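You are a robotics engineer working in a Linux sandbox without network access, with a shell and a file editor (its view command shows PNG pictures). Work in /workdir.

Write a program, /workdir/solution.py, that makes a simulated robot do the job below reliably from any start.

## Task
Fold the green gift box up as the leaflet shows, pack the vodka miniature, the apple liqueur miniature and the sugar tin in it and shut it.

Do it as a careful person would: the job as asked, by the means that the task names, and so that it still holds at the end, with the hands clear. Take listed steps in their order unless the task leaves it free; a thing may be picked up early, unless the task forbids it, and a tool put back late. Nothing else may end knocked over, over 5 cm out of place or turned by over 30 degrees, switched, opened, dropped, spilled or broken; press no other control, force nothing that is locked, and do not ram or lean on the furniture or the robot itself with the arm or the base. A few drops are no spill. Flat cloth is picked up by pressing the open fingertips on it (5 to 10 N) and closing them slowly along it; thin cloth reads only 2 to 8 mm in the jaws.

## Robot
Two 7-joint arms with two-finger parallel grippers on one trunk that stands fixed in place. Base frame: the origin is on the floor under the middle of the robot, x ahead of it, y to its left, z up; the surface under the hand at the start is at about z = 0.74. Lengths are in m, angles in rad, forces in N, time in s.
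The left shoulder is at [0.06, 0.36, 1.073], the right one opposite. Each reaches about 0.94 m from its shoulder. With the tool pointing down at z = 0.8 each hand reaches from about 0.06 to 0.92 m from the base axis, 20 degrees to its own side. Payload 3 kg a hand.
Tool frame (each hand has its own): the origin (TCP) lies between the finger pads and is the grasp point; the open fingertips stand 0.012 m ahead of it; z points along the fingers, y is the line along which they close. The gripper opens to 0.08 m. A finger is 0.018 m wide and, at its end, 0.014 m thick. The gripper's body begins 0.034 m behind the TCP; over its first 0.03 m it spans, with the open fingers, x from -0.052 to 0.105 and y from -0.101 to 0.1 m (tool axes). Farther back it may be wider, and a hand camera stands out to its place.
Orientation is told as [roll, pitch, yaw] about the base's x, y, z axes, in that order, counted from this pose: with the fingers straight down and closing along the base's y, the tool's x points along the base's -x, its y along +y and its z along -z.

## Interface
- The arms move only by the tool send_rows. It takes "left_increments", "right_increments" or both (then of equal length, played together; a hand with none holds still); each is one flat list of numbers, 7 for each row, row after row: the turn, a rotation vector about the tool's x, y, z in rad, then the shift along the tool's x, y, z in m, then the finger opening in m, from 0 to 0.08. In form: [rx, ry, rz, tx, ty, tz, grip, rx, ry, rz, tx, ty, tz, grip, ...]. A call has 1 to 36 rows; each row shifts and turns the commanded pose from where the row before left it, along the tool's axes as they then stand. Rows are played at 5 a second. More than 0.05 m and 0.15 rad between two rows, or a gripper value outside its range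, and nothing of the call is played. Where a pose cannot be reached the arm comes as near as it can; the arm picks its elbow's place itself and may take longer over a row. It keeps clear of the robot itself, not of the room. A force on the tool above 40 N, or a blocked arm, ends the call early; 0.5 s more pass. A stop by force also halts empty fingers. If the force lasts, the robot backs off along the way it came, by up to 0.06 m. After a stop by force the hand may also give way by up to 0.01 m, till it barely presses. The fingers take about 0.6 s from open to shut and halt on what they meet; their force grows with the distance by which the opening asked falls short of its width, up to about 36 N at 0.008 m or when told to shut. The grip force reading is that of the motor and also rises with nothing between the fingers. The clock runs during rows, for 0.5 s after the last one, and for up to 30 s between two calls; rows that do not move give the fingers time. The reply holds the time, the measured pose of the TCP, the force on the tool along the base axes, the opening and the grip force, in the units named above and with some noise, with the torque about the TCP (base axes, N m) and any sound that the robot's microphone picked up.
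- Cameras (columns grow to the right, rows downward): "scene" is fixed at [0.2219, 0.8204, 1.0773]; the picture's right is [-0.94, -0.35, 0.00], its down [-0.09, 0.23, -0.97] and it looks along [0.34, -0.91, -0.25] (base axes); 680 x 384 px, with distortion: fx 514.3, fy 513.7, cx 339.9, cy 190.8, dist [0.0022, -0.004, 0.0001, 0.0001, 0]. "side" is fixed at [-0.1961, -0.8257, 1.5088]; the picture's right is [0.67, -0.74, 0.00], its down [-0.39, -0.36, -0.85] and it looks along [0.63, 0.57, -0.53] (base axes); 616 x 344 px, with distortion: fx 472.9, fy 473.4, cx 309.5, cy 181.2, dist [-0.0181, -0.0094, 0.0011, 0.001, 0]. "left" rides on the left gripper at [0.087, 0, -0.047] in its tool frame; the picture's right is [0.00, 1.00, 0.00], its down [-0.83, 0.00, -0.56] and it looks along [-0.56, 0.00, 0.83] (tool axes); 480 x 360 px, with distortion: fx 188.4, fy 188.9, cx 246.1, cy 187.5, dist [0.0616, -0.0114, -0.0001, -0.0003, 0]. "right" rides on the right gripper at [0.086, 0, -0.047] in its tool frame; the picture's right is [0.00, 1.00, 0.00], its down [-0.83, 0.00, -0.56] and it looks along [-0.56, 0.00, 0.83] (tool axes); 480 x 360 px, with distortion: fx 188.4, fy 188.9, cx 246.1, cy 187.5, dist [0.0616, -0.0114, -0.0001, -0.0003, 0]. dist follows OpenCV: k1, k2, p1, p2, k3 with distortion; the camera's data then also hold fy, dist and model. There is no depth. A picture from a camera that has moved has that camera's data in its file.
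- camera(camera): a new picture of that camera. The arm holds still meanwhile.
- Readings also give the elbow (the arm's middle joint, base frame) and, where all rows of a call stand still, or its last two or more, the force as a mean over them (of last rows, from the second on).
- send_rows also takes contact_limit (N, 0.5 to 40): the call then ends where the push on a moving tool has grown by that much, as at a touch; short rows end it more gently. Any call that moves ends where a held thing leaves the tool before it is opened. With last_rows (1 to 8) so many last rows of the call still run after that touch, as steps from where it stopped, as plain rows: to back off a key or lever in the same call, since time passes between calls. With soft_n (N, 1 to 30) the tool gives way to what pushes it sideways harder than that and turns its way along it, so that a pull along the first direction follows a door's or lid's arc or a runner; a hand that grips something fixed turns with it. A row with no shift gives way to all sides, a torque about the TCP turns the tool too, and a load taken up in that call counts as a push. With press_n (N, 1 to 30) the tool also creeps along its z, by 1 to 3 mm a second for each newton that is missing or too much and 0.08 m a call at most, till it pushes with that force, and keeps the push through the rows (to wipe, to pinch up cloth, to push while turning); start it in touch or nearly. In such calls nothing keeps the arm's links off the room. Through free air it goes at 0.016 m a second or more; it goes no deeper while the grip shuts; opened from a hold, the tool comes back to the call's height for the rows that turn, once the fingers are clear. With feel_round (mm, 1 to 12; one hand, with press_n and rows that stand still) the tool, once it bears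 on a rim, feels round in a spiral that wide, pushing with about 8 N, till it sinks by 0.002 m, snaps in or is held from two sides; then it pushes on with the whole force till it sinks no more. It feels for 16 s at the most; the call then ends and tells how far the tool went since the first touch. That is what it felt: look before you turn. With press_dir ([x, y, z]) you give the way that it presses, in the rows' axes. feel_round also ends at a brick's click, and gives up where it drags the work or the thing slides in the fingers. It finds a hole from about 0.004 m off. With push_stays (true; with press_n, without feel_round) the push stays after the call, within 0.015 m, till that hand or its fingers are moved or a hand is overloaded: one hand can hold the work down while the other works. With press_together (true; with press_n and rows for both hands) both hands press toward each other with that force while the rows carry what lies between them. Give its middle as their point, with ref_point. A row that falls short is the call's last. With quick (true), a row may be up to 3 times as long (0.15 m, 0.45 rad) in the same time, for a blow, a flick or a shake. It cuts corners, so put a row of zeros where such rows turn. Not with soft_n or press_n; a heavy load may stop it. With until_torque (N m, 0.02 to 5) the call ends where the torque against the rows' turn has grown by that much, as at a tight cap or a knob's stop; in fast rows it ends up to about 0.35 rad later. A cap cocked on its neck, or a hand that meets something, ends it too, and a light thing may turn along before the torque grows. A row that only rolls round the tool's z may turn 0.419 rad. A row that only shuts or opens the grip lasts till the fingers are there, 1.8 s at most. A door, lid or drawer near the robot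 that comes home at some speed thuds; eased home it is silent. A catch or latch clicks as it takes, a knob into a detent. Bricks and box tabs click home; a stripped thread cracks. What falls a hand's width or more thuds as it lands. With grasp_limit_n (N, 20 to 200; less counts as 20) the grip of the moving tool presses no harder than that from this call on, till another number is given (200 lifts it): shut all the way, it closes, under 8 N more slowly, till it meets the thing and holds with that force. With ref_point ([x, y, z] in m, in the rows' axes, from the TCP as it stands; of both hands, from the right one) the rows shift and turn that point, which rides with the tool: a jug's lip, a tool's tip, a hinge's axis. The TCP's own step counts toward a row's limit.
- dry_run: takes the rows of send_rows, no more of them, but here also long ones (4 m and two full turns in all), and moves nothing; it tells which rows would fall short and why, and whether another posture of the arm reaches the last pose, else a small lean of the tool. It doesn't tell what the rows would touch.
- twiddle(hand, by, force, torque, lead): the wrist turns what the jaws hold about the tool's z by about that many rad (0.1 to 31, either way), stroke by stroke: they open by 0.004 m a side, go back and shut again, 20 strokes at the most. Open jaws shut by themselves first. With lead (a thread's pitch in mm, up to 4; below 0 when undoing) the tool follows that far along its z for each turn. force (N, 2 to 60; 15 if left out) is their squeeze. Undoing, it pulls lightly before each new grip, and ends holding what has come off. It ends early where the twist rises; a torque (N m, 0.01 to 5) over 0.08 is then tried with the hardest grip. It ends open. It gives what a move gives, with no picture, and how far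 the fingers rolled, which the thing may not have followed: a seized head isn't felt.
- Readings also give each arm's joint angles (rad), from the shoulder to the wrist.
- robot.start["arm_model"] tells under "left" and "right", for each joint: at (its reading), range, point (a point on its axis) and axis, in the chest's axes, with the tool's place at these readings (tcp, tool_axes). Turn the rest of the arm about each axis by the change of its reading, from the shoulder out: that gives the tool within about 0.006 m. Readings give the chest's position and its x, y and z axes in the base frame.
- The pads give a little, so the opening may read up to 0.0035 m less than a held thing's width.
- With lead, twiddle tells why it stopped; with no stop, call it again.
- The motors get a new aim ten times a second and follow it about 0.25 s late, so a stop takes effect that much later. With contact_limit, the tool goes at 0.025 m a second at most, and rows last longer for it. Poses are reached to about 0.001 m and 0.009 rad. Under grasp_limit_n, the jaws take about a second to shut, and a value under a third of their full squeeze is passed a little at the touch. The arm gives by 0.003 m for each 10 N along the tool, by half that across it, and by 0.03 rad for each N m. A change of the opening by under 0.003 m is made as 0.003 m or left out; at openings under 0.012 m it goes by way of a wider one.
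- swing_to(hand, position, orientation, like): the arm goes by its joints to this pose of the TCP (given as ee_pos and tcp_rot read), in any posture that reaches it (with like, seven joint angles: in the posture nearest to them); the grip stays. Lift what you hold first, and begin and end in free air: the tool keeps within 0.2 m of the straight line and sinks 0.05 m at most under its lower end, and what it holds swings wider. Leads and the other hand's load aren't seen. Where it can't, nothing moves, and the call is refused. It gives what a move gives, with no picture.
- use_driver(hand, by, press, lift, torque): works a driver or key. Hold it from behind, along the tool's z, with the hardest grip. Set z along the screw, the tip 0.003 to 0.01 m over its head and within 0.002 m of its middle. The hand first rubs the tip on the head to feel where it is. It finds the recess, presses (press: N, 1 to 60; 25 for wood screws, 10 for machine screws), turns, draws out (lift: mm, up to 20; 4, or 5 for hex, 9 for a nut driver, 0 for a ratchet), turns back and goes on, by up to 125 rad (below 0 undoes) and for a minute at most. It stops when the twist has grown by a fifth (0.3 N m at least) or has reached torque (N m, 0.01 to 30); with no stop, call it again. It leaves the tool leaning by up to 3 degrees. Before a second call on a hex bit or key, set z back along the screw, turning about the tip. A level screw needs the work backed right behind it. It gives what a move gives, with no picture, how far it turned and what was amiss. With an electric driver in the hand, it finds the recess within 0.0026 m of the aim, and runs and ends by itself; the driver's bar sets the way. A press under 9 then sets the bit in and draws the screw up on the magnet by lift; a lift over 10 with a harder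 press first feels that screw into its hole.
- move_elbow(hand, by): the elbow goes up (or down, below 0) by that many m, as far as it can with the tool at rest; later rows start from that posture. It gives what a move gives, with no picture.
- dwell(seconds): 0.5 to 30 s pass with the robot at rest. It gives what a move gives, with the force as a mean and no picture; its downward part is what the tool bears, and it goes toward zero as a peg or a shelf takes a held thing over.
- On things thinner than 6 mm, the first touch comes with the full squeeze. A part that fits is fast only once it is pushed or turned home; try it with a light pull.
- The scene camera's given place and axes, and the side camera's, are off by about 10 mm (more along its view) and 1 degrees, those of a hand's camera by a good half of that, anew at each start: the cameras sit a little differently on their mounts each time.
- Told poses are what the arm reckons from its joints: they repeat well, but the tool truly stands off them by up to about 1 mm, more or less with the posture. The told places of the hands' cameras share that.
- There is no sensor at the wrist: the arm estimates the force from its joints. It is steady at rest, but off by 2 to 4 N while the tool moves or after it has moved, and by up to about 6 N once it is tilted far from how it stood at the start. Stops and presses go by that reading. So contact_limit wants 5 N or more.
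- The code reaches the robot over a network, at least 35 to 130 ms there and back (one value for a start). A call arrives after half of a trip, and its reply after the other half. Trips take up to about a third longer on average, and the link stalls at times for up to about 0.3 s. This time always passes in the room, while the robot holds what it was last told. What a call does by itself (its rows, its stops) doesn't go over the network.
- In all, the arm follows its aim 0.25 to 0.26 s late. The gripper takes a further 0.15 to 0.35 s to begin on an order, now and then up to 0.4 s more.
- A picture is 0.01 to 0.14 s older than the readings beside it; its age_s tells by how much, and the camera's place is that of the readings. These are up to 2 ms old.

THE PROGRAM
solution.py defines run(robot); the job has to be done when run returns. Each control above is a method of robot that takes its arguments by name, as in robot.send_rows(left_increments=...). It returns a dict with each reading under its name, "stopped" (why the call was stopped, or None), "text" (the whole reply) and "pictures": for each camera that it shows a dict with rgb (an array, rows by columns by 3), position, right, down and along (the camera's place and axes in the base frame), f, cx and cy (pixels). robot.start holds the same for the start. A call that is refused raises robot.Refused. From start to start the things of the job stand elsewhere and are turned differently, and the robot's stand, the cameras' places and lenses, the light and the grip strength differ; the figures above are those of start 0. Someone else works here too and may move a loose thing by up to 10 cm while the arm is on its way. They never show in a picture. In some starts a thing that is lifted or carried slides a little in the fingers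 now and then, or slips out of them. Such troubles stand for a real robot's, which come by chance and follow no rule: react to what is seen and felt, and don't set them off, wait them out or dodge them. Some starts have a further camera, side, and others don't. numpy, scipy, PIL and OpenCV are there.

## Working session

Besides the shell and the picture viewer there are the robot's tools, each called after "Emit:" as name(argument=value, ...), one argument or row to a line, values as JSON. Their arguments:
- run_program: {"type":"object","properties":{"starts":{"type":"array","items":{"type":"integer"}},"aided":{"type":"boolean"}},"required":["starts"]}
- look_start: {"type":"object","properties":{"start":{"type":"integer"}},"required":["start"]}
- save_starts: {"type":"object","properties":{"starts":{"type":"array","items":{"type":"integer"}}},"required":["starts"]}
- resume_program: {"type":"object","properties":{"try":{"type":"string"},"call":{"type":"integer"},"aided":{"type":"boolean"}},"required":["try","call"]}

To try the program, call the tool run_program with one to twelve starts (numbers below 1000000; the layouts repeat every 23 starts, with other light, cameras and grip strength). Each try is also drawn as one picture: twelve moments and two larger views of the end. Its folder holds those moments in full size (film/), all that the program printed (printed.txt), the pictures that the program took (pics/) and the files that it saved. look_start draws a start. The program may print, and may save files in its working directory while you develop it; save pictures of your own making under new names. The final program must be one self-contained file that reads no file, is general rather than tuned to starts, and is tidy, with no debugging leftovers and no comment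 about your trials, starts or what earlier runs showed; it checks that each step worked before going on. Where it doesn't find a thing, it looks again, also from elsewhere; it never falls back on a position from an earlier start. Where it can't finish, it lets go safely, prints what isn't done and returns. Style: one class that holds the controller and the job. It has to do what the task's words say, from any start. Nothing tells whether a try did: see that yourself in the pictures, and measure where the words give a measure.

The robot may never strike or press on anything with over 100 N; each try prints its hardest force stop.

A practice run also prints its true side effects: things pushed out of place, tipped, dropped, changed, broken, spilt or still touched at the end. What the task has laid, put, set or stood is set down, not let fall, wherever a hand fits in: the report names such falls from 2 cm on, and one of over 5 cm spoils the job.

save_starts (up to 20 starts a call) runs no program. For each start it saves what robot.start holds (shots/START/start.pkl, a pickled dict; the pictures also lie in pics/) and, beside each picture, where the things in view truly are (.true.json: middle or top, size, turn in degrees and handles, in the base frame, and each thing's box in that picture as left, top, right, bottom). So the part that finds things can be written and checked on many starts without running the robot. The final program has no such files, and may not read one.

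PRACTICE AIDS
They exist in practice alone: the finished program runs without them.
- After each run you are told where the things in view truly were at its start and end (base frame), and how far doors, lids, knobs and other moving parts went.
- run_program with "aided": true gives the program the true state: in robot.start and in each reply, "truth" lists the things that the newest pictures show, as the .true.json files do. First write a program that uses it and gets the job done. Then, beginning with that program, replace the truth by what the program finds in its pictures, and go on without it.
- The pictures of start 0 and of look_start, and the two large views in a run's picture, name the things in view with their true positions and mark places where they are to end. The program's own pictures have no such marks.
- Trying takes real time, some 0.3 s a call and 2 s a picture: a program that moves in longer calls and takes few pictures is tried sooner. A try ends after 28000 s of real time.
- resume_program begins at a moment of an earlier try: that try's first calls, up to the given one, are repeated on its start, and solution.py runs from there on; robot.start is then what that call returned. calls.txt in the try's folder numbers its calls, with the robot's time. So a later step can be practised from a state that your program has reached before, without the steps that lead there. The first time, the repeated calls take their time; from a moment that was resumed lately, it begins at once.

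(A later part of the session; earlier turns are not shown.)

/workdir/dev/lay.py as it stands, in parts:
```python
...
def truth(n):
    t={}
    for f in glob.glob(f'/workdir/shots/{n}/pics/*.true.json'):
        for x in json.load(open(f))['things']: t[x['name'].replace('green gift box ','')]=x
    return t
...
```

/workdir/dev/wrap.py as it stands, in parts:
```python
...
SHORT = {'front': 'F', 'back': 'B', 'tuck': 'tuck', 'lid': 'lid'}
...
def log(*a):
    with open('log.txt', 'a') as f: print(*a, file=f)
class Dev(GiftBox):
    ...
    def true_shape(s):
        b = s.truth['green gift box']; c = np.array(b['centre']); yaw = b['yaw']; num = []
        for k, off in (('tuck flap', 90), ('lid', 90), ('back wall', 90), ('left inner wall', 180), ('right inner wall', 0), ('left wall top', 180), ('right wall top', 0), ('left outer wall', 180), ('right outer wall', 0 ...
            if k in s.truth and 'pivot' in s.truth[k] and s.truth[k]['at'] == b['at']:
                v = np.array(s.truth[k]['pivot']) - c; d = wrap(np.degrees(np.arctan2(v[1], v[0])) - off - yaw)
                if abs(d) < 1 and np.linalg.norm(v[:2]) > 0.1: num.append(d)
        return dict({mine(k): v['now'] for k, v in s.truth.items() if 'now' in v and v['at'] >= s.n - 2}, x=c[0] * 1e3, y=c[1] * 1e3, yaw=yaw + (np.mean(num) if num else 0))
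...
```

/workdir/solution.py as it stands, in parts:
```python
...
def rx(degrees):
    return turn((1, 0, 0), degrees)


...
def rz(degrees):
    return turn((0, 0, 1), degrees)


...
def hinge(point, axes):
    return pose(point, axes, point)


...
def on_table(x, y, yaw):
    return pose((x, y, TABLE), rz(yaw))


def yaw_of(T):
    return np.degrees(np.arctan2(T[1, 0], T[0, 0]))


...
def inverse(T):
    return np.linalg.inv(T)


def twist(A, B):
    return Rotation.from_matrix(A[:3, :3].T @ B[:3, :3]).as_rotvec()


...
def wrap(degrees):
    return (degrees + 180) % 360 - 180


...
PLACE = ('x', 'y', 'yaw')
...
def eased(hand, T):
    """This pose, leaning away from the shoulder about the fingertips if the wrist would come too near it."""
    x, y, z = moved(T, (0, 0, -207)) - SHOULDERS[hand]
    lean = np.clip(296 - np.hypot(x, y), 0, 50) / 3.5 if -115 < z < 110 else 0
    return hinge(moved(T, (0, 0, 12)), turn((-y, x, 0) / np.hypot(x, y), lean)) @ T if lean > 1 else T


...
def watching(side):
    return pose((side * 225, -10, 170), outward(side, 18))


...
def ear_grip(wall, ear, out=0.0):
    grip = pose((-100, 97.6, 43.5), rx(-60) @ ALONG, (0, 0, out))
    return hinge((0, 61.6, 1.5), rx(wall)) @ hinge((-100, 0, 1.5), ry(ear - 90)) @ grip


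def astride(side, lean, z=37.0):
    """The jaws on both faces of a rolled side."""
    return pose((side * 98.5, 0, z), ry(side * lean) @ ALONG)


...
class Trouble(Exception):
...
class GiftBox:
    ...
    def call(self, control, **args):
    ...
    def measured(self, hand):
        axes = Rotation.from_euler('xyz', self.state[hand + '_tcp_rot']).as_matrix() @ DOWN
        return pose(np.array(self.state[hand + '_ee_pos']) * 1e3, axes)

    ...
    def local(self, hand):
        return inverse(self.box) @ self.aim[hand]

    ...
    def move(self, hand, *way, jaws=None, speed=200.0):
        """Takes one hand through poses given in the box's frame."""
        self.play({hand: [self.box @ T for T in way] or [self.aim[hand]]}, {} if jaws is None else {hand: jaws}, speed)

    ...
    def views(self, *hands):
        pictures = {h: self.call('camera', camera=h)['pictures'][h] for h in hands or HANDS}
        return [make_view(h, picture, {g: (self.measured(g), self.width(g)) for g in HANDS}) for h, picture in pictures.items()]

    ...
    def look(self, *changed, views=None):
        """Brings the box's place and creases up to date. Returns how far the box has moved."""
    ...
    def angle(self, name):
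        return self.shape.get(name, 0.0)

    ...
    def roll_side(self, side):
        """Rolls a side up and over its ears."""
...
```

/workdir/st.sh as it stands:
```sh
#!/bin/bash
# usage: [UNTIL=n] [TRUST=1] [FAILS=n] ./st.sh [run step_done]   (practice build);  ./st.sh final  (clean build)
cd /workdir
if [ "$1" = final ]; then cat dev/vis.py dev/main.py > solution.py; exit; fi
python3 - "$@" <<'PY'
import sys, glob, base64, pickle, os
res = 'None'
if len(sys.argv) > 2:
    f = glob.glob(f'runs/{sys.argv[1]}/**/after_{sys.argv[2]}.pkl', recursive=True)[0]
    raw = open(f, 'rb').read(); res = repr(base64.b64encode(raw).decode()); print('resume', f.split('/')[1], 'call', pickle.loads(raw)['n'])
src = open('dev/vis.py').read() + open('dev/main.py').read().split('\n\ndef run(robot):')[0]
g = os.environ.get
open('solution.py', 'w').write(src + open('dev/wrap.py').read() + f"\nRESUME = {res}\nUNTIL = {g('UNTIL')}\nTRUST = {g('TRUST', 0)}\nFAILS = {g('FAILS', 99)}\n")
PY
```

```bash
cd /workdir && python3 - <<'E'
import glob,collections
R=collections.Counter();L=collections.Counter()
for d in sorted(glob.glob('runs/1[01][0-9]_*')):
    n=int(d.split('/')[1].split('_')[0])
    try: ls=[l.split() for l in open(d+'/calls.txt')]
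    except: continue
    if len(ls)<300: continue
    runs=[];k=0
    for l in ls:
        if l[3]=='send_rows': k+=1
        else:
            if k>=14: runs.append((int(l[0]),k))
            k=0
    if runs: R[runs[0][1]]+=1
    if len(runs)>1: L[runs[1][1]]+=1
    if any(k>=25 for _,k in runs): print(d,runs)
print(sorted(R.items()));print(sorted(L.items()))
E
ls runs | tail -60 | tr '\n' ' '; ls dev; uptime
```

```text
runs/114_start540 [(230, 32), (293, 33), (355, 32), (418, 33), (502, 15)]
[(15, 1), (18, 1), (19, 5), (20, 47), (21, 6), (32, 1)]
[(17, 9), (18, 7), (19, 41), (20, 3), (33, 1)]
102_start39977 103_start39977 104_start39977 105_start39977 105_start431 106_start39977 106_start431 106_start500 106_start501 106_start502 106_start503 106_start504 106_start505 106_start506 106_start507 106_start508 106_start509 107_start39977 108_start39977 109_start39977 110_start39977 110_start510 110_start511 110_start512 110_start513 110_start514 110_start515 110_start516 110_start517 110_start518 110_start519 110_start520 111_start519 112_start519 113_start519 113_start521 113_start522 113_start523 113_start524 113_start525 113_start526 113_start527 113_start528 113_start529 113_start530 113_start531 114_start528 114_start532 114_start533 114_start534 114_start535 114_start536 114_start537 114_start538 114_start539 114_start540 114_start541 114_start542 115_start540 fake39977 crops.py
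data.py
dry.py
dry2.py
e1.py
e10.py
e11.py
e12.py
e13.py
e14.py
e15.py
e16.py
e17.py
e18.py
e19.py
e2.py
e20.py
e21.py
e22.py
e23.py
e24.py
e3.py
e4.py
e5.py
e6.py
e7.py
e8.py
e9.py
ed.py
errs.py
evdiff.py
fake.py
geo.py
gifteval.py
gm.py
lay.py
lib0.py
lookeval.py
main.py
main_v1.py
main_v10.py
main_v11.py
main_v12.py
main_v13.py
main_v14.py
main_v2.py
main_v3.py
main_v4.py
main_v5.py
main_v6.py
main_v7.py
main_v8.py
main_v9.py
moves.py
ov.py
p1.py
p2.py
pc.py
peek.py
plan.py
rect_hand.py
room.py
rooms
rooms.py
s1.py
s2.py
s3.py
s4.py
show.py
slots.py
solution_076.py
solution_085.py
solution_v10.py
solution_v11.py
solution_v12.py
solution_v13.py
solution_v14.py
solution_v9.py
sw.py
tableeval.py
tineval.py
tinset.py
tools.py
top.py
tr.py
unused.py
upt.py
vis.py
vis_v13.py
vis_v14.py
vis_v4.py
vis_v5.py
vis_v6.py
vis_v7.py
vis_v8.py
vis_v9.py
w0.py
w1.py
w2.py
w3.py
why.py
wrap.py
wrap_v3.py
x1.py
x2.py
x3.py
x4.py
y1.py
y2.py
y3.py
y4.py
y5.py
y6.py
z1.py
z2.py
z3.py
z4.py
z5.py
 00:46:26 up 1 day,  3:59,  0 users,  load average: 0.00, 0.00, 0.00
```

```bash
cd /workdir && for f in $(find runs -name log.txt | xargs grep -l "roll_right_side/roll_side/latch_side" | sort -t/ -k2 -n | tail -60); do n=$(grep -c "roll_right_side/roll_side/latch_side" $f); m=$(grep -c "roll_left_side/roll_side/latch_side" $f); echo "$(echo $f | cut -d/ -f2) R=$n L=$m $(grep 'hold_back/look' $f | tail -1 | cut -d' ' -f6- | cut -c1-50) $(grep 'roll_right_side/roll_side/latch_side' $f | sed -n 1p | grep -o 'F=[^]]*]' | head -1) $(grep 'roll_right_side/roll_side/latch_side' $f | sed -n 2,6p | grep -o 'w=[0-9.]*' | awk 'NR%2==0' | tr '\n' ' ')"; done
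```

```text
075_start108 R=5 L=5  F=[3 1 1] w=17.1 w=9.3 w=12.6 w=39.6 
075_start110 R=5 L=5  F=[ 4 -2  3] w=14.0 w=9.2 w=12.6 w=39.8 
075_start111 R=5 L=5  F=[0 0 2] w=11.0 w=9.2 w=12.4 w=40.5 
075_start119 R=5 L=5  F=[1 0 1] w=10.9 w=9.1 w=12.6 w=40.3 
075_start122 R=5 L=5  F=[3 0 0] w=11.0 w=9.0 w=12.5 w=39.7 
075_start124 R=5 L=5  F=[ 0 -1  1] w=10.8 w=9.0 w=12.4 w=40.4 
075_start126 R=5 L=5  F=[1 1 1] w=10.9 w=9.1 w=12.3 w=40.3 
080_start201 R=4 L=4  F=[3 0 5] w=11.2 w=9.0 w=12.6 
080_start216 R=4 L=4  F=[ 1 -1  2] w=10.8 w=8.8 w=12.2 
080_start218 R=4 L=4  F=[4 1 4] w=11.0 w=9.0 w=12.8 
080_start219 R=4 L=4  F=[ 1 -1  1] w=10.9 w=9.1 w=12.6 
090_start299 R=4 L=4 d=[ 1.  -0.2 -0.2] B=88.0+0.8 ri=3.8-3.6 F=[ 0 -2  0] w=10.8 w=8.9 w=12.2 
090_start301 R=4 L=4 d=[ 0.1 -0.   0.1] B=86.6+2.4 rt=6.6+3.1 F=[ 1 -1  2] w=11.2 w=9.2 w=12.6 
090_start310 R=4 L=4 d=[ 2.9 -1.6 -0.9] B=90.0+2.6 lfe=84.9+3.3 rt=6.2+ F=[ 1 -5  6] w=11.0 w=8.7 w=12.2 
090_start316 R=4 L=4 d=[-0.3 -0.9 -0.1] B=87.5+1.0 ri=4.3-4.2 F=[ 1 -2  4] w=10.9 w=8.8 w=12.2 
091_start302 R=4 L=4 d=[0.7 0.5 0.1] B=87.4+0.6 rt=5.5+4.7 ri=3.3-3.4 F=[ 3 -2  2] w=11.1 w=9.2 w=12.7 
091_start306 R=4 L=4 d=[ 0.6 -2.1 -0.6] B=87.3+1.3 rt=5.5+3.6 F=[1 2 1] w=10.8 w=9.2 w=12.2 
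091_start319 R=4 L=4 d=[ 0.6 -0.6 -0.5] B=87.8+1.3 rt=6.1+4.2 ri=2.9-2. F=[ 5 -2  2] w=18.5 w=9.2 w=12.9 
091_start320 R=4 L=4 d=[-0.1  1.   0.2] B=88.1+0.6 rt=6.1+2.9 F=[ 1 -1  0] w=11.0 w=9.0 w=12.4 
096_start320 R=4 L=4 d=[-0.   0.9  0.2] B=87.5+0.7 rt=6.5+4.3 ri=2.4-3. F=[1 1 1] w=10.8 w=8.8 w=12.4 
115_start540 R=20 L=0 d=[-2.2 -1.   0.3] B=91.4+0.4 F=[ 1 -1  5] w=10.9 w=8.8 w=12.0 w=15.1 w=15.8 
```

```bash
cd /workdir && python3 - <<'E'
import glob,re
for d in sorted(glob.glob('runs/[01][0-9][0-9]_*')):
    n=int(d.split('/')[1].split('_')[0])
    if n<80: continue
    try: s=''.join({'send_rows':'r','camera':'c','swing_to':'s','dwell':'d'}.get(l.split()[3],'?') for l in open(d+'/calls.txt'))
    except: continue
    out=[]
    for m in re.finditer(r'rsr{6,7}cc((?:rcc)*)rs+(r{12,})',s): out.append((len(m[1])//3,len(m[2])))
    long=[(m.start(),len(m[0])) for m in re.finditer('r{23,}',s)]
    if any(a for a,_ in out) or long: print(d,out,long)
E
for r in 090_start310 090_start301 091_start319 091_start306; do f=$(find runs/$r -name log.txt); echo $r; sed -n '/== 6/,/== 7/p' $f | grep -A14 'hold_back/pinch' | cut -c1-150 | sed 's/[a-z_]*\/[a-z_]*\///' ; done
```

```text
runs/082_start219 [] [(375, 84)]
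runs/090_start310 [(1, 20)] []
runs/092_start402 [(1, 21)] []
runs/098_start425 [(1, 20)] []
runs/103_start39977 [] [(241, 75)]
runs/110_start517 [(1, 19)] []
runs/114_start540 [(1, 32), (1, 33), (1, 32), (1, 33)] [(197, 32), (259, 33), (322, 32), (384, 33)]
runs/115_start540 [(1, 35)] [(201, 35)]
090_start310
#185 pinch l [-102.   59.   57.] w=2.7 F=[ 1  0 -1] r [ 70. -62.  52.] w=2.7 F=[1 1 5] 
#186 hold_back l [-118.   26.   41.] w=2.7 F=[-1 -1  6] r [ 70. -63.  52.] w=2.7 F=[1 1 6] 
#187 let_go l [-118.   26.   41.] w=2.7 F=[-1 -1  6] r [ 70. -63.  52.] w=29.6 F=[1 1 4] 
#188 leave_front l [-118.   25.   41.] w=2.7 F=[-1 -3  6] r [225. -10. 169.] w=80.2 F=[-1  1  1] 
#190 LOOK look 0.75 0.5s d=[ 0.5 -0.4 -0.1] B=83.0+1.3 rt=6.2+3.4
#191 hold_back l [-118.   21.   38.] w=2.7 F=[ 0 -5  8] r [224.  -9. 169.] w=80.2 F=[1 1 2] 
#193 LOOK look 0.64 0.5s d=[ 2.9 -1.6 -0.9] B=90.0+2.6 lfe=84.9+3.3 rt=6.2+3.0 ri=2.4-2.5
#194 come_in l [-120.   18.   37.] w=2.7 F=[-1 -4  8] r [290.  -7. 169.] w=80.2 F=[-1  1  1] 
#195 swing l [-120.   18.   37.] w=2.7 F=[-1 -4  7] r [290.  -0. 170.] w=80.2 F=[1 0 2] 
#196 come_in l [-120.   18.   37.] w=2.7 F=[-1 -4  7] r [283.   0.  46.] w=44.1 F=[1 0 4] 
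#197 roll_side l [-121.   18.   37.] w=2.7 F=[-1 -4  6] r [93. -0. 76.] w=44.1 F=[2 2 5] 
#198 roll_side l [-119.   18.   37.] w=2.7 F=[ 1 -4  6] r [95. -0. 45.] w=26.6 F=[-1  2  5] 
#199 latch_side l [-119.   18.   37.] w=2.7 F=[ 1 -5  6] r [94.  0. 38.] w=30.0 F=[-3  0  4] 
#200 latch_side l [-122.   19.   37.] w=2.7 F=[-5 -4  7] r [96.  0. 39.] w=11.0 F=[ 8  1 12] 
#201 latch_side l [-120.   19.   37.] w=2.7 F=[-2 -3  7] r [98. -1. 39.] w=8.7 F=[-2 -2  7] 
090_start301
#192 pinch l [-103.   59.   57.] w=2.8 F=[1 0 2] r [ 69. -62.  52.] w=2.8 F=[-3  0 -1] 
#193 hold_back l [-118.   24.   39.] w=2.8 F=[-2 -1  3] r [ 70. -62.  51.] w=2.8 F=[-1 -1 -2] 
#194 let_go l [-118.   24.   39.] w=2.8 F=[-2  0  3] r [ 70. -62.  51.] w=29.8 F=[-1  0 -2] 
#195 leave_front l [-118.   24.   38.] w=2.8 F=[-1  1  2] r [225. -10. 169.] w=80.0 F=[-3 -1 -1] 
#197 LOOK look 0.73 0.5s d=[ 0.1 -0.   0.1] B=86.6+2.4 rt=6.6+3.1
#198 come_in l [-119.   24.   38.] w=2.8 F=[-2  0  3] r [289. -11. 170.] w=80.0 F=[-1 -2  0] 
#199 swing l [-119.   24.   38.] w=2.8 F=[-1  0  3] r [290.  -0. 170.] w=80.0 F=[-1 -1  0] 
#200 come_in l [-119.   24.   38.] w=2.8 F=[-2  0  3] r [283.  -0.  46.] w=44.0 F=[0 0 0] 
#201 roll_side l [-119.   24.   38.] w=2.8 F=[-3  1  3] r [93.  0. 76.] w=44.0 F=[-2 -1  2] 
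#202 roll_side l [-118.   24.   38.] w=2.8 F=[ 0 -1  1] r [95. -0. 45.] w=26.8 F=[-3 -2  1] 
#203 latch_side l [-118.   24.   38.] w=2.8 F=[ 1 -1  2] r [93. -0. 38.] w=30.0 F=[-3  0  3] 
#204 latch_side l [-120.   25.   38.] w=2.8 F=[-4  0  1] r [97.  1. 39.] w=11.2 F=[ 5 -2  6] 
#205 latch_side l [-119.   24.   38.] w=2.8 F=[ 0 -1  0] r [99. -0. 39.] w=9.2 F=[0 1 5] 
#206 latch_side l [-119.   24.   38.] w=2.8 F=[-1  0  0] r [98.  0. 38.] w=12.6 F=[-2 -1  3]  heard: click, click
#207 seat_side l [-119.    23.9   38. ] w=2.8 F=[-1 -1  1] r [98.5  0.1 37.2] w=14.8 F=[-1 -1  1] 
091_start319
#267 pinch l [-103.   60.   57.] w=3.0 F=[-2  1  2] r [ 70. -62.  51.] w=3.0 F=[ 0 -1 -1] 
#268 hold_back l [-118.   24.   39.] w=3.0 F=[ 1 -1  2] r [ 71. -62.  51.] w=3.0 F=[0 0 0] 
#269 let_go l [-118.   24.   39.] w=3.0 F=[ 1 -1  2] r [ 70. -62.  51.] w=30.0 F=[-1  1  0] 
#270 leave_front l [-118.   24.   39.] w=3.0 F=[ 2 -2  2] r [225. -10. 169.] w=79.9 F=[0 0 0] 
#272 LOOK look 0.78 0.4s d=[ 0.6 -0.6 -0.5] B=87.8+1.3 rt=6.1+4.2 ri=2.9-2.5
#273 come_in l [-118.   23.   39.] w=3.0 F=[ 2 -2  3] r [290.  -8. 169.] w=79.9 F=[-1  0  0] 
#274 swing l [-118.   23.   39.] w=3.0 F=[ 2 -2  2] r [291.  -0. 170.] w=79.9 F=[-2  0  0] 
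#275 come_in l [-118.   23.   39.] w=3.0 F=[ 1 -2  3] r [283.  -0.  46.] w=43.7 F=[0 0 0] 
#276 roll_side l [-119.   23.   39.] w=3.0 F=[ 0 -1  2] r [93.  0. 76.] w=43.7 F=[1 0 3] 
#277 roll_side l [-118.   23.   39.] w=3.0 F=[ 5 -2  2] r [96.  0. 45.] w=26.3 F=[-2  0  2] 
#278 latch_side l [-118.   23.   39.] w=3.0 F=[ 5 -2  2] r [94.  0. 38.] w=30.7 F=[-1  1  2] 
#279 latch_side l [-119.   23.   39.] w=3.0 F=[ 1 -1  3] r [95.  0. 38.] w=18.5 F=[ 2 -1  2] 
#280 latch_side l [-119.   24.   38.] w=3.0 F=[-1 -1  0] r [99. -0. 38.] w=9.2 F=[1 0 4] 
#281 latch_side l [-119.   23.   38.] w=3.0 F=[-1 -1  0] r [99. -0. 37.] w=12.9 F=[ 4 -1  2]  heard: click, click
#282 seat_side l [-117.8   23.1   38.3] w=3.0 F=[ 1 -1  0] r [98.7 -0.2 37. ] w=15.2 F=[ 0  1 -1] 
091_start306
#188 pinch l [-101.   59.   57.] w=2.7 F=[-2 -2  2] r [ 70. -62.  51.] w=2.7 F=[-1 -2  0] 
#189 hold_back l [-118.   24.   39.] w=2.7 F=[-1  3  4] r [ 70. -62.  51.] w=2.7 F=[-1 -2  0] 
#190 let_go l [-118.   24.   39.] w=2.7 F=[-1  3  4] r [ 71. -62.  51.] w=29.7 F=[-1 -1  0] 
#191 leave_front l [-118.   24.   39.] w=2.7 F=[-2  3  1] r [225. -10. 169.] w=79.9 F=[-1 -2 -2] 
#193 LOOK look 0.83 0.5s d=[ 0.6 -2.1 -0.6] B=87.3+1.3 rt=5.5+3.6
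#194 come_in l [-119.   23.   39.] w=2.7 F=[-1  3  1] r [290.  -8. 170.] w=79.9 F=[-2 -1  0] 
#195 swing l [-119.   23.   39.] w=2.7 F=[-1  2  2] r [290.   0. 170.] w=79.9 F=[ 0 -2  0] 
#196 come_in l [-119.   23.   39.] w=2.7 F=[-1  2  2] r [282.  -0.  46.] w=44.0 F=[-1 -2  0] 
#197 roll_side l [-119.   23.   39.] w=2.7 F=[-2  2  0] r [93.  0. 76.] w=44.0 F=[ 0 -1  2] 
#198 roll_side l [-118.   23.   39.] w=2.7 F=[0 2 1] r [95. -0. 44.] w=25.9 F=[-3 -1  2] 
#199 latch_side l [-118.   23.   39.] w=2.7 F=[1 2 1] r [93. -0. 38.] w=30.2 F=[-4 -1  1] 
#200 latch_side l [-121.   24.   39.] w=2.7 F=[-4  3  3] r [96.  1. 39.] w=10.8 F=[ 5 -2  5] 
#201 latch_side l [-119.   23.   39.] w=2.7 F=[-3  3  2] r [99. -0. 39.] w=9.2 F=[ 1 -3  8] 
#202 latch_side l [-119.   23.   38.] w=2.7 F=[-4  3  2] r [98. -0. 38.] w=12.2 F=[-1 -2  3]  heard: click, click
#203 seat_side l [-118.7   23.    38.7] w=2.7 F=[-2  2  1] r [98.  -0.4 38.3] w=14.9 F=[-1  0 -1] 
```

```bash
cd /workdir && cat > dev/l1.py <<'E'

def tell(c, what=''):
    c.call('camera', camera='right'); t = c.true_shape(); b = c.truth['green gift box']
    log('   TRUE', what, {SHORT[k]: round(t[k], 1) for k in ('right wall', 'right top', 'right inner', 'back', 'front', 'right back ear', 'right front ear') if k in t}, 'tilt', b.get('tilt'), (inverse(c.box) @ on_table(t['x'], t['y'], t['yaw']))[:2, 3], round(wrap(t['yaw'] - c.shape['yaw']), 1))
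class Exp(Dev):
    def play(s, *a, **k):
        super().play(*a, **k)
        if any(f.name == 'latch_side' for f in traceback.extract_stack()): tell(s)
def begin(robot, cls=Exp):
    c = cls(robot); st = pickle.loads(base64.b64decode(RESUME)); st.pop('_done'); st.pop('aim'); st.pop('truth'); c.__dict__.update(st); c.n = 192
    B = c.measured('right') @ inverse(watching(1)); p = c.measured('right')[:3, 3]; yaw = yaw_of(B)
    o = p - rz(yaw) @ watching(1)[:3, 3]
    c.shape.update({'x': o[0], 'y': o[1], 'yaw': yaw, 'back': 88, 'left back ear': 65, 'front': 90})
    c.aim['left'] = eased('left', c.box @ ear_grip(89, 65)); c.jaws = {'left': 0, 'right': 80}; c.holding = {'left': 'back ear'}
    log('off', (inverse(c.box) @ c.measured('left'))[:3, 3], c.local('left')[:3, 3], np.degrees(twist(c.aim['left'], c.measured('left'))), c.state['left_joint angles'], c.state['left_ft_force'], c.state['left_torque'])
    return c
def run(robot):
    c = begin(robot)
    c.look('back')
    c.move('left', ear_grip(89 + max(min(89 - c.angle('back'), 10), 2.6), 65), speed=40)
    c.look('back')
    try: c.roll_side(1)
    except Trouble as t: print(t)
    c.views(); c.call('camera', camera='scene')
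E
./st.sh 115_start540 5 && cat dev/l1.py >> solution.py && python3 -c "import solution"
```

```text
resume 115_start540 call 168
```

Emit:
resume_program(
  try="114_start540",
  call=192,
  aided=true,
)

```text
start 540: the program ran to its end; ended at 478 s after 30 calls; force stops 0; side effects: gift box left back ear is still touched; picture: runs/116_start540/film.png
truly, at the start (base frame, m): green gift box middle [0.403, 0.173, 0.741], turned -111.0 degrees; vodka miniature middle [0.317, -0.129, 0.75], turned -10.0 degrees; green gift box inside top [0.406, 0.172, 0.743], turned -111.0 degrees; apple liqueur miniature middle [0.438, -0.104, 0.75], turned -62.0 degrees; sugar tin middle [0.524, 0.457, 0.749], turned 175.0 degrees; green gift box right lid wing middle [0.534, -0.001, 0.741], turned to 0.0 degrees (shut 90.0, open 0.0); green gift box right back ear middle [0.442, 0.021, 0.741], turned to 0.0 degrees (shut 90.0, open 0.0); green gift box lid middle [0.575, 0.107, 0.741], turned to -0.0 degrees (shut 90.0, open 0.0); green gift box tuck flap middle [0.656, 0.075, 0.741], turned to -0.0 degrees (shut 90.0, open 0.0); green gift box back wall middle [0.489, 0.14, 0.741], turned to -0.0 degrees (shut 90.0, open 0.0); green gift box right outer wall middle [0.354, 0.047, 0.741], turned to 0.0 degrees (shut 90.0, open 0.0); green gift box right wall top middle [0.341, 0.015, 0.741], turned to 0.0 degrees (shut 90.0, open 0.0); green gift box left front ear middle [0.363, 0.325, 0.741], turned to -0.0 degrees (shut 90.0, open 0.0); green gift box right inner wall middle [0.329, -0.017, 0.741], turned to 0.0 degrees (shut 90.0, open 0.0); green gift box left wall top middle [0.464, 0.332, 0.741], turned to 0.0 degrees (shut 90.0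, open 0.0); green gift box left outer wall middle [0.451, 0.299, 0.741], turned to 0.0 degrees (shut 90.0, open 0.0)
truly, at the end (base frame, m): green gift box middle [0.396, 0.196, 0.741], turned -92.0 degrees; vodka miniature middle [0.317, -0.129, 0.75], turned -10.0 degrees; green gift box inside top [0.4, 0.196, 0.743], turned -92.0 degrees; apple liqueur miniature middle [0.438, -0.104, 0.75], turned -62.0 degrees; sugar tin middle [0.507, 0.544, 0.749], turned 174.0 degrees; green gift box left back ear middle [0.436, 0.307, 0.771], turned to 63.8 degrees (shut 90.0, open 0.0); green gift box left outer wall middle [0.401, 0.331, 0.742], turned to 0.4 degrees (shut 90.0, open 0.0); green gift box left front ear middle [0.365, 0.3, 0.772], turned to 83.1 degrees (shut 90.0, open 0.0); green gift box left wall top middle [0.402, 0.366, 0.742], turned to 0.0 degrees (shut 90.0, open 0.0); green gift box right lid wing middle [0.453, 0.079, 0.865], turned to -1.3 degrees (shut 90.0, open 0.0); green gift box left lid wing middle [0.459, 0.31, 0.865], turned to 1.3 degrees (shut 90.0, open 0.0); green gift box left inner wall middle [0.403, 0.4, 0.742], turned to -0.0 degrees (shut 90.0, open 0.0); green gift box right wall top middle [0.393, 0.096, 0.805], turned to 89.5 degrees (shut 90.0, open 0.0); green gift box right outer wall middle [0.393, 0.092, 0.773], turned to 89.6 degrees (shut 90.0, open 0.0); green gift box back wall middle [0.457, 0.194, 0.773], turned to 91.2 degrees (shut 90.0, open 0.0); green gift box right inner wall middle [0.393, 0.1, 0.774], turned to 89.8 degrees (shut 90.0, open 0.0)
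truly, parts that move: green gift box right lid wing turns from 90 (shut) to 0 (open) degrees: 0 at the start, -1.3 to 0 on the way, -1.3 at the end; green gift box right back ear turns from 90 (shut) to 0 (open) degrees: 0 at the start, 0 to 146.2 on the way, 89.6 at the end; green gift box lid turns from 90 (shut) to 0 (open) degrees: -0 at the start, -0.4 to 5.4 on the way, -0.4 at the end; green gift box tuck flap turns from 90 (shut) to 0 (open) degrees: -0 at the start, -0 to -0 on the way, 0 at the end; green gift box back wall turns from 90 (shut) to 0 (open) degrees: -0 at the start, -0 to 91.7 on the way, 91.2 at the end; green gift box right outer wall turns from 90 (shut) to 0 (open) degrees: 0 at the start, 0 to 90.4 on the way, 89.6 at the end; green gift box right wall top turns from 90 (shut) to 0 (open) degrees: 0 at the start, -0.1 to 99.5 on the way, 89.5 at the end; green gift box left front ear turns from 90 (shut) to 0 (open) degrees: -0 at the start, -29.3 to 145.9 on the way, 83.1 at the end
```

```bash
cd /workdir && cp dev/solution_v14.py solution.py; cat $(find runs/116_start540 -name log.txt) | cut -c1-220
```

```text
off [-117.6   26.    41.9] [-117.8   25.3   38.6] [-0.  -0.8  0.1] [-1.456, 0.873, 1.019, 2.669, -2.211, 0.372, 1.065] [1.5, 2.7, 10.1] [-0.24, 0.0, 0.11]
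#194 LOOK look 0.82 0.3s d=[-0.8 -1.2  0.2] B=83.5+0.6 lfe=86.0-3.0 ri=3.8-3.8
#195  l [-117.   22.   38.] w=2.7 F=[-1  1  9] r [225.  -7. 169.] w=79.6 F=[ 0 -2  2] 
#197 LOOK look 0.47 0.8s d=[ 1.7 -3.9 -1. ] B=91.4+3.7 lid=-0.4-4.2 ri=3.8-3.8
#198 roll_side/come_in l [-120.   15.   37.] w=2.7 F=[0 2 9] r [290.  -2. 171.] w=79.6 F=[-4 -1  1] 
#199 roll_side/come_in/swing l [-120.   15.   37.] w=2.7 F=[-1  1  8] r [290.  -0. 170.] w=79.6 F=[ 0 -1  1] 
#200 roll_side/come_in l [-120.   15.   37.] w=2.7 F=[0 1 8] r [283.  -0.  46.] w=43.5 F=[-3  0  1] 
#201 roll_side l [-120.   15.   37.] w=2.7 F=[0 0 8] r [93. -0. 76.] w=43.7 F=[-1  0  4] 
#202 roll_side l [-119.   15.   37.] w=2.7 F=[2 1 7] r [95. -0. 46.] w=26.7 F=[-5 -3  6] 
#203 roll_side/latch_side l [-119.   15.   37.] w=2.7 F=[2 0 7] r [92. -0. 40.] w=30.2 F=[-6 -1  7] 
   TRUE  {'ro': 90.1, 'rt': 99.1, 'ri': 60.2, 'rbe': 89.7, 'rfe': 89.7} tilt 0 [-1.7 -2.8] 1.4
#205 roll_side/latch_side l [-120.   15.   37.] w=2.7 F=[-1  1  7] r [96.  0. 41.] w=10.9 F=[ 6 -3 12] 
   TRUE  {'ro': 90.4, 'rt': 68.9, 'ri': 111.1, 'rbe': 89.9, 'rfe': 90.0} tilt 0 [-3.7 -3. ] 1.3
#207 roll_side/latch_side l [-120.   15.   37.] w=2.7 F=[1 1 7] r [97. -1. 40.] w=9.0 F=[-5 -1  8] 
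   TRUE  {'ro': 90.2, 'rt': 64.5, 'ri': 115.3, 'rbe': 89.8, 'rfe': 89.8} tilt 0 [-3.7 -3. ] 1.1
#209 roll_side/latch_side l [-120.   15.   37.] w=2.7 F=[2 1 8] r [97. -0. 39.] w=12.4 F=[-2 -1  5]  heard: click, click
   TRUE  {'ro': 90.4, 'rt': 80.2, 'ri': 100.2, 'rbe': 89.9, 'rfe': 90.0} tilt 0 [-2.7 -2.9] 1.1
#211 roll_side/seat_side l [-119.8   15.4   37. ] w=2.7 F=[1 1 7] r [96.6 -0.2 38.6] w=15.1 F=[ 0  0 -1] 
#212 roll_side/seat_side l [-119.8   15.2   37. ] w=2.7 F=[1 0 6] r [100.    0.1  32.6] w=15.1 F=[ 0 -3  9] 
#213 roll_side/seat_side l [-119.8   15.2   37. ] w=2.7 F=[2 1 6] r [99.2  0.1 31.5] w=15.1 F=[ 2 -2 16] 
#214 roll_side/seat_side l [-119.7   15.2   37. ] w=2.7 F=[1 1 6] r [99.   0.1 31.5] w=15.1 F=[ 4 -2 21] 
#215 roll_side/seat_side l [-119.7   15.2   37. ] w=2.7 F=[1 1 6] r [98.9  0.2 31.5] w=15.1 F=[ 5 -3 26] 
#216 roll_side/seat_side l [-119.8   15.2   37. ] w=2.7 F=[1 0 7] r [100.8  -0.2  35.2] w=15.1 F=[-3 -2  0] 
#217 roll_side/seat_side/let_go l [-119.8   15.2   36.9] w=2.7 F=[1 0 7] r [100.8  -0.2  35.3] w=40.1 F=[-3 -2  0] 
#218 roll_side/seat_side/let_go l [-119.9   15.1   36.9] w=2.7 F=[1 0 7] r [ 99.1   0.3 100.1] w=40.1 F=[-1 -1  0] 
#219 roll_side/seat_side l [-120.    15.    36.9] w=2.7 F=[0 0 7] r [157.9  -0.4 142. ] w=40.1 F=[-1  1  0] 
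```

```bash
cd /workdir && ls -ld --time-style=+%H:%M runs/10[1-9]_start39977 runs/11[0-3]_start519 | awk '{print $6,$7}'; python3 - <<'E'
s=open('dev/l1.py').read()
s=s.replace("""    c.look('back')
    try: c.roll""","""    c.look('back'); t = c.true_shape(); c.shape.update({k: t[k] for k in PLACE})
    try: c.roll""")
s=s.replace("if any(f.name == 'latch_side' for f in traceback.extract_stack()): tell(s)","""if any(f.name == 'latch_side' for f in traceback.extract_stack()):
            tell(s); s.k = getattr(s, 'k', 0) + 1
            if s.clicks >= 2 or s.k > 9: raise Trouble('enough')""").replace("    c.views(); c.call('camera', camera='scene')\n","")
open('dev/l2.py','w').write(s)
E
./st.sh 115_start540 5 && cat dev/l2.py >> solution.py && python3 -c "import solution"
```

```text
18:00 runs/101_start39977
18:17 runs/102_start39977
18:29 runs/103_start39977
18:53 runs/104_start39977
19:03 runs/105_start39977
19:35 runs/106_start39977
20:27 runs/107_start39977
20:31 runs/108_start39977
20:52 runs/109_start39977
21:52 runs/110_start519
22:22 runs/111_start519
22:40 runs/112_start519
23:12 runs/113_start519
resume 115_start540 call 168
```

Emit:
resume_program(
  try="114_start540",
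  call=192,
  aided=true,
)

```text
start 540: the program ran to its end; ended at 461 s after 18 calls; force stops 0; side effects: gift box left back ear is still touched; gift box right side is still touched; gift box right inner is still touched; gift box left front ear is still touched; picture: runs/117_start540/film.png
truly, at the start (base frame, m): green gift box middle [0.403, 0.173, 0.741], turned -111.0 degrees; vodka miniature middle [0.317, -0.129, 0.75], turned -10.0 degrees; green gift box inside top [0.406, 0.172, 0.743], turned -111.0 degrees; apple liqueur miniature middle [0.438, -0.104, 0.75], turned -62.0 degrees; sugar tin middle [0.524, 0.457, 0.749], turned 175.0 degrees; green gift box right lid wing middle [0.534, -0.001, 0.741], turned to 0.0 degrees (shut 90.0, open 0.0); green gift box right back ear middle [0.442, 0.021, 0.741], turned to 0.0 degrees (shut 90.0, open 0.0); green gift box lid middle [0.575, 0.107, 0.741], turned to -0.0 degrees (shut 90.0, open 0.0); green gift box tuck flap middle [0.656, 0.075, 0.741], turned to -0.0 degrees (shut 90.0, open 0.0); green gift box back wall middle [0.489, 0.14, 0.741], turned to -0.0 degrees (shut 90.0, open 0.0); green gift box right outer wall middle [0.354, 0.047, 0.741], turned to 0.0 degrees (shut 90.0, open 0.0); green gift box right wall top middle [0.341, 0.015, 0.741], turned to 0.0 degrees (shut 90.0, open 0.0); green gift box left front ear middle [0.363, 0.325, 0.741], turned to -0.0 degrees (shut 90.0, open 0.0); green gift box right inner wall middle [0.329, -0.017, 0.741], turned to 0.0 degrees (shut 90.0, open 0.0); green gift box left wall top middle [0.464, 0.332, 0.741], turned to 0.0 degrees (shut 90.0, open 0.0); green gift box left outer wall middle [0.451, 0.299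, 0.741], turned to 0.0 degrees (shut 90.0, open 0.0)
truly, at the end (base frame, m): green gift box middle [0.394, 0.199, 0.742], turned -93.0 degrees; vodka miniature middle [0.317, -0.129, 0.75], turned -10.0 degrees; apple liqueur miniature middle [0.438, -0.104, 0.75], turned -62.0 degrees; sugar tin middle [0.507, 0.544, 0.749], turned 174.0 degrees; green gift box right inner wall middle [0.389, 0.103, 0.775], turned to 100.5 degrees (shut 90.0, open 0.0); green gift box right outer wall middle [0.389, 0.096, 0.774], turned to 90.4 degrees (shut 90.0, open 0.0); green gift box left back ear middle [0.436, 0.308, 0.771], turned to 65.5 degrees (shut 90.0, open 0.0); green gift box right wall top middle [0.389, 0.1, 0.806], turned to 79.9 degrees (shut 90.0, open 0.0); green gift box right front ear middle [0.355, 0.101, 0.772], turned to 90.0 degrees (shut 90.0, open 0.0); green gift box left outer wall middle [0.402, 0.334, 0.742], turned to 0.3 degrees (shut 90.0, open 0.0); green gift box left front ear middle [0.366, 0.303, 0.772], turned to 85.9 degrees (shut 90.0, open 0.0); green gift box left wall top middle [0.404, 0.369, 0.742], turned to 0.0 degrees (shut 90.0, open 0.0); green gift box left lid wing middle [0.46, 0.311, 0.865], turned to 1.3 degrees (shut 90.0, open 0.0); green gift box left inner wall middle [0.405, 0.403, 0.742], turned to -0.0 degrees (shut 90.0, open 0.0); green gift box right lid wing middle [0.448, 0.081, 0.866], turned to -0.0 degrees (shut 90.0, open 0.0); green gift box back wall middle [0.455, 0.196, 0.773], turned to 90.9 degrees (shut 90.0, open 0.0)
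truly, parts that move: green gift box right lid wing turns from 90 (shut) to 0 (open) degrees: 0 at the start, 0 to 0 on the way, -0 at the end; green gift box right back ear turns from 90 (shut) to 0 (open) degrees: 0 at the start, 0 to 90 on the way, 89.7 at the end; green gift box lid turns from 90 (shut) to 0 (open) degrees: -0 at the start, -0.4 to -0 on the way, -0.4 at the end; green gift box tuck flap turns from 90 (shut) to 0 (open) degrees: -0 at the start, -0 to -0 on the way, -0 at the end; green gift box back wall turns from 90 (shut) to 0 (open) degrees: -0 at the start, -0 to 91.3 on the way, 90.9 at the end; green gift box right outer wall turns from 90 (shut) to 0 (open) degrees: 0 at the start, 0 to 90.4 on the way, 90.4 at the end; green gift box right wall top turns from 90 (shut) to 0 (open) degrees: 0 at the start, 0 to 99.1 on the way, 79.9 at the end; green gift box left front ear turns from 90 (shut) to 0 (open) degrees: -0 at the start, -0 to 86.2 on the way, 85.9 at the end
enough
```

```bash
cd /workdir && cp dev/solution_v14.py solution.py; cat $(find runs/117_start540 -name log.txt) | cut -c1-220
```

```text
off [-117.7   25.8   42. ] [-117.8   25.3   38.6] [ 0.  -0.7  0.1] [-1.456, 0.873, 1.019, 2.669, -2.211, 0.372, 1.065] [1.5, 2.7, 10.1] [-0.24, 0.0, 0.11]
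#194 LOOK look 0.82 0.3s d=[-0.5 -1.2  0.2] B=83.5+0.4 lfe=86.0-3.2 ri=3.8-3.8
#195  l [-117.   22.   37.] w=2.7 F=[ 0  2 11] r [225.  -8. 169.] w=79.6 F=[-2 -2  0] 
#197 LOOK look 0.54 0.8s d=[ 1.6 -3.1 -0.2] B=91.3+4.3 lid=-0.4-4.9 ri=3.8-3.8
#198 roll_side/come_in l [-116.   19.   37.] w=2.7 F=[ 0  2 10] r [290.  -5. 170.] w=79.6 F=[-3 -3  1] 
#199 roll_side/come_in/swing l [-116.   19.   37.] w=2.7 F=[0 1 9] r [290.  -0. 170.] w=79.6 F=[-1 -2  2] 
#200 roll_side/come_in l [-116.   19.   37.] w=2.7 F=[0 1 9] r [283.   0.  46.] w=43.5 F=[-1  0  2] 
#201 roll_side l [-117.   19.   37.] w=2.7 F=[-1  1  8] r [93.  0. 75.] w=43.5 F=[0 0 4] 
#202 roll_side l [-116.   19.   37.] w=2.7 F=[1 0 9] r [96. -0. 45.] w=26.5 F=[-3 -1  4] 
#203 roll_side/latch_side l [-116.   19.   37.] w=2.7 F=[1 1 8] r [94.  0. 37.] w=30.7 F=[-1 -1  1] 
   TRUE  {'ro': 90.1, 'rt': 98.7, 'ri': 60.4, 'B': 91.1, 'rfe': 89.7} tilt 0 [ 1.1 -0.9] 0.3
#205 roll_side/latch_side l [-119.   20.   37.] w=2.7 F=[-6  0  9] r [97.  1. 38.] w=10.9 F=[ 9 -3  6] 
   TRUE  {'ro': 90.4, 'rt': 68.4, 'ri': 111.6, 'B': 91.1, 'rfe': 90.0} tilt 0 [-3.  -0.2] 0.4
#207 roll_side/latch_side l [-118.   19.   37.] w=2.7 F=[-3  0  9] r [99. -0. 39.] w=8.8 F=[-2  0  6] 
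   TRUE  {'ro': 90.4, 'rt': 59.8, 'ri': 119.7, 'rfe': 89.9} tilt 0 [-1.9 -1.1] 0.1
#209 roll_side/latch_side l [-117.   19.   37.] w=2.7 F=[-3  0  8] r [99.  0. 38.] w=12.4 F=[ 3 -1  3]  heard: click, click
   TRUE  {'ro': 90.4, 'rt': 79.8, 'ri': 100.5, 'B': 90.9, 'rfe': 90.0} tilt 0 [-0.9 -1.1] 0.2
```

```bash
cd /workdir && python3 - <<'E'
s=open('dev/l1.py').read().split('def run(robot):')[0]
s=s.replace("if any(f.name == 'latch_side' for f in traceback.extract_stack()): tell(s)","""if any(f.name == 'latch_side' for f in traceback.extract_stack()):
            tell(s); s.k = getattr(s, 'k', 0) + 1
            if s.clicks >= 2 or s.k > 3: raise Trouble('enough')""")
s+='''def run(robot):
    c = begin(robot); c.shape.update(x=394.0, y=198.5)
    c.look('back'); t = c.true_shape(); c.shape.update({k: t[k] for k in PLACE})
    c.move('left', ear_grip(97, 65), speed=40)
    tell(c); t = c.true_shape(); c.shape.update({k: t[k] for k in PLACE}); c.shape['x'] -= 2.2; c.shape['y'] -= 1
    try: c.roll_side(1)
    except Trouble as t: print(t)
    for _ in range(2):
        if c.clicks < 2:
            c.move('left', hinge((0, 61.6, 1.5), rx(-4)) @ c.local('left'), speed=40); tell(c, 'eased')
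            c.move('right', jaws=15); c.move('right', astride(1, -5)); c.move('right', jaws=0); tell(c)
            c.move('right', astride(1, -14)); tell(c)
'''
open('dev/l3.py','w').write(s.replace("; c.shape.update(x=394.0, y=198.5)",""))
E
./st.sh 115_start540 5 && cat dev/l3.py >> solution.py && python3 -c "import solution"
```

```text
resume 115_start540 call 168
```

Emit:
resume_program(
  try="114_start540",
  call=192,
  aided=true,
)

```text
start 540: the program ran to its end; ended at 460 s after 17 calls; force stops 0; side effects: gift box left back ear is still touched; gift box right side is still touched; gift box right inner is still touched; gift box left front ear is still touched; picture: runs/118_start540/film.png
truly, at the start (base frame, m): green gift box middle [0.403, 0.173, 0.741], turned -111.0 degrees; vodka miniature middle [0.317, -0.129, 0.75], turned -10.0 degrees; green gift box inside top [0.406, 0.172, 0.743], turned -111.0 degrees; apple liqueur miniature middle [0.438, -0.104, 0.75], turned -62.0 degrees; sugar tin middle [0.524, 0.457, 0.749], turned 175.0 degrees; green gift box right lid wing middle [0.534, -0.001, 0.741], turned to 0.0 degrees (shut 90.0, open 0.0); green gift box right back ear middle [0.442, 0.021, 0.741], turned to 0.0 degrees (shut 90.0, open 0.0); green gift box lid middle [0.575, 0.107, 0.741], turned to -0.0 degrees (shut 90.0, open 0.0); green gift box tuck flap middle [0.656, 0.075, 0.741], turned to -0.0 degrees (shut 90.0, open 0.0); green gift box back wall middle [0.489, 0.14, 0.741], turned to -0.0 degrees (shut 90.0, open 0.0); green gift box right outer wall middle [0.354, 0.047, 0.741], turned to 0.0 degrees (shut 90.0, open 0.0); green gift box right wall top middle [0.341, 0.015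, 0.741], turned to 0.0 degrees (shut 90.0, open 0.0); green gift box left front ear middle [0.363, 0.325, 0.741], turned to -0.0 degrees (shut 90.0, open 0.0); green gift box right inner wall middle [0.329, -0.017, 0.741], turned to 0.0 degrees (shut 90.0, open 0.0); green gift box left wall top middle [0.464, 0.332, 0.741], turned to 0.0 degrees (shut 90.0, open 0.0); green gift box left outer wall middle [0.451, 0.299, 0.741], turned to 0.0 degrees (shut 90.0, open 0.0)
truly, at the end (base frame, m): green gift box middle [0.393, 0.199, 0.742], turned -93.0 degrees; vodka miniature middle [0.317, -0.129, 0.75], turned -10.0 degrees; apple liqueur miniature middle [0.438, -0.104, 0.75], turned -62.0 degrees; sugar tin middle [0.507, 0.544, 0.749], turned 174.0 degrees; green gift box right inner wall middle [0.388, 0.102, 0.775], turned to 100.6 degrees (shut 90.0, open 0.0); green gift box right outer wall middle [0.388, 0.096, 0.773], turned to 90.4 degrees (shut 90.0, open 0.0); green gift box left back ear middle [0.435, 0.309, 0.772], turned to 64.9 degrees (shut 90.0, open 0.0); green gift box right wall top middle [0.388, 0.1, 0.805], turned to 79.8 degrees (shut 90.0, open 0.0); green gift box right front ear middle [0.354, 0.101, 0.772], turned to 89.9 degrees (shut 90.0, open 0.0); green gift box left outer wall middle [0.4, 0.334, 0.742], turned to 0.5 degrees (shut 90.0, open 0.0); green gift box left front ear middle [0.364, 0.303, 0.772], turned to 85.2 degrees (shut 90.0, open 0.0); green gift box left wall top middle [0.402, 0.369, 0.742], turned to 0.0 degrees (shut 90.0, open 0.0); green gift box left lid wing middle [0.459, 0.311, 0.865], turned to 1.3 degrees (shut 90.0, open 0.0); green gift box left inner wall middle [0.403, 0.403, 0.742], turned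 to -0.0 degrees (shut 90.0, open 0.0); green gift box right lid wing middle [0.448, 0.081, 0.866], turned to 0.0 degrees (shut 90.0, open 0.0); green gift box front wall middle [0.331, 0.202, 0.773], turned to 89.7 degrees (shut 90.0, open 0.0)
truly, parts that move: green gift box right lid wing turns from 90 (shut) to 0 (open) degrees: 0 at the start, 0 to 0 on the way, 0 at the end; green gift box right back ear turns from 90 (shut) to 0 (open) degrees: 0 at the start, 0 to 90 on the way, 89.5 at the end; green gift box lid turns from 90 (shut) to 0 (open) degrees: -0 at the start, -0.4 to -0 on the way, -0.4 at the end; green gift box tuck flap turns from 90 (shut) to 0 (open) degrees: -0 at the start, -0 to -0 on the way, -0 at the end; green gift box back wall turns from 90 (shut) to 0 (open) degrees: -0 at the start, -0 to 90.7 on the way, 90.3 at the end; green gift box right outer wall turns from 90 (shut) to 0 (open) degrees: 0 at the start, 0 to 90.4 on the way, 90.4 at the end; green gift box right wall top turns from 90 (shut) to 0 (open) degrees: 0 at the start, 0 to 98.6 on the way, 79.8 at the end; green gift box left front ear turns from 90 (shut) to 0 (open) degrees: -0 at the start, -0 to 86 on the way, 85.2 at the end
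enough
```

```bash
cd /workdir && cp dev/solution_v14.py solution.py; cat $(find runs/118_start540 -name log.txt) | cut -c1-220
```

```text
off [-117.7   25.8   42. ] [-117.8   25.3   38.6] [ 0.  -0.7  0.1] [-1.456, 0.873, 1.019, 2.669, -2.211, 0.372, 1.065] [1.5, 2.7, 10.1] [-0.24, 0.0, 0.11]
#194 LOOK look 0.82 0.4s d=[-0.5 -1.2  0.2] B=83.5+0.4 lfe=86.0-3.2 ri=3.8-3.8
#195  l [-116.   21.   37.] w=2.9 F=[-1  6 19] r [226.  -7. 169.] w=79.6 F=[-1 -2  1] 
   TRUE  {'ri': 3.8, 'B': 90.7, 'F': 89.5} tilt 0 [ 0. -1.] -0.6
#197 roll_side/come_in l [-118.   23.   37.] w=2.9 F=[-1  5 19] r [290.  -2. 170.] w=79.6 F=[-3 -1  0] 
#198 roll_side/come_in/swing l [-118.   22.   37.] w=2.7 F=[-1  4 18] r [290.   0. 170.] w=79.6 F=[-1 -2  3] 
#199 roll_side/come_in l [-118.   22.   37.] w=2.9 F=[-2  4 18] r [283.  -0.  46.] w=43.5 F=[-1  0  0] 
#200 roll_side l [-118.   22.   37.] w=2.7 F=[-1  3 19] r [93. -0. 76.] w=43.5 F=[0 1 4] 
#201 roll_side l [-118.   22.   37.] w=2.9 F=[-1  3 20] r [96. -0. 45.] w=26.5 F=[-2  0  3] 
#202 roll_side/latch_side l [-117.   22.   37.] w=2.9 F=[-1  3 19] r [94. -0. 38.] w=30.9 F=[-3 -2  4] 
   TRUE  {'ro': 89.4, 'rt': 98.4, 'ri': 62.1, 'B': 90.5, 'F': 89.6} tilt 0 [-1.1  1.1] -0.1
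#204 roll_side/latch_side l [-119.   22.   38.] w=2.9 F=[-4  1 20] r [98.  1. 39.] w=10.9 F=[ 9 -2  8] 
   TRUE  {'ro': 90.4, 'rt': 68.9, 'ri': 111.1, 'B': 90.5, 'F': 89.6, 'rfe': 90.0} tilt 0 [-2.1  1.1] 0.6
#206 roll_side/latch_side l [-119.   22.   38.] w=2.9 F=[-3  1 19] r [98. -0. 40.] w=8.8 F=[-3  2  6] 
   TRUE  {'ro': 90.4, 'rt': 59.9, 'ri': 119.6, 'F': 89.6, 'rfe': 89.9} tilt 0 [-2.1  1.1] 0.4
#208 roll_side/latch_side l [-119.   22.   38.] w=2.9 F=[-2  2 17] r [98. -0. 38.] w=12.4 F=[-2 -1  2]  heard: click, click
   TRUE  {'ro': 90.4, 'rt': 79.8, 'ri': 100.6, 'F': 89.7, 'rfe': 89.9} tilt 0 [-2.1  1.1] 0.4
```

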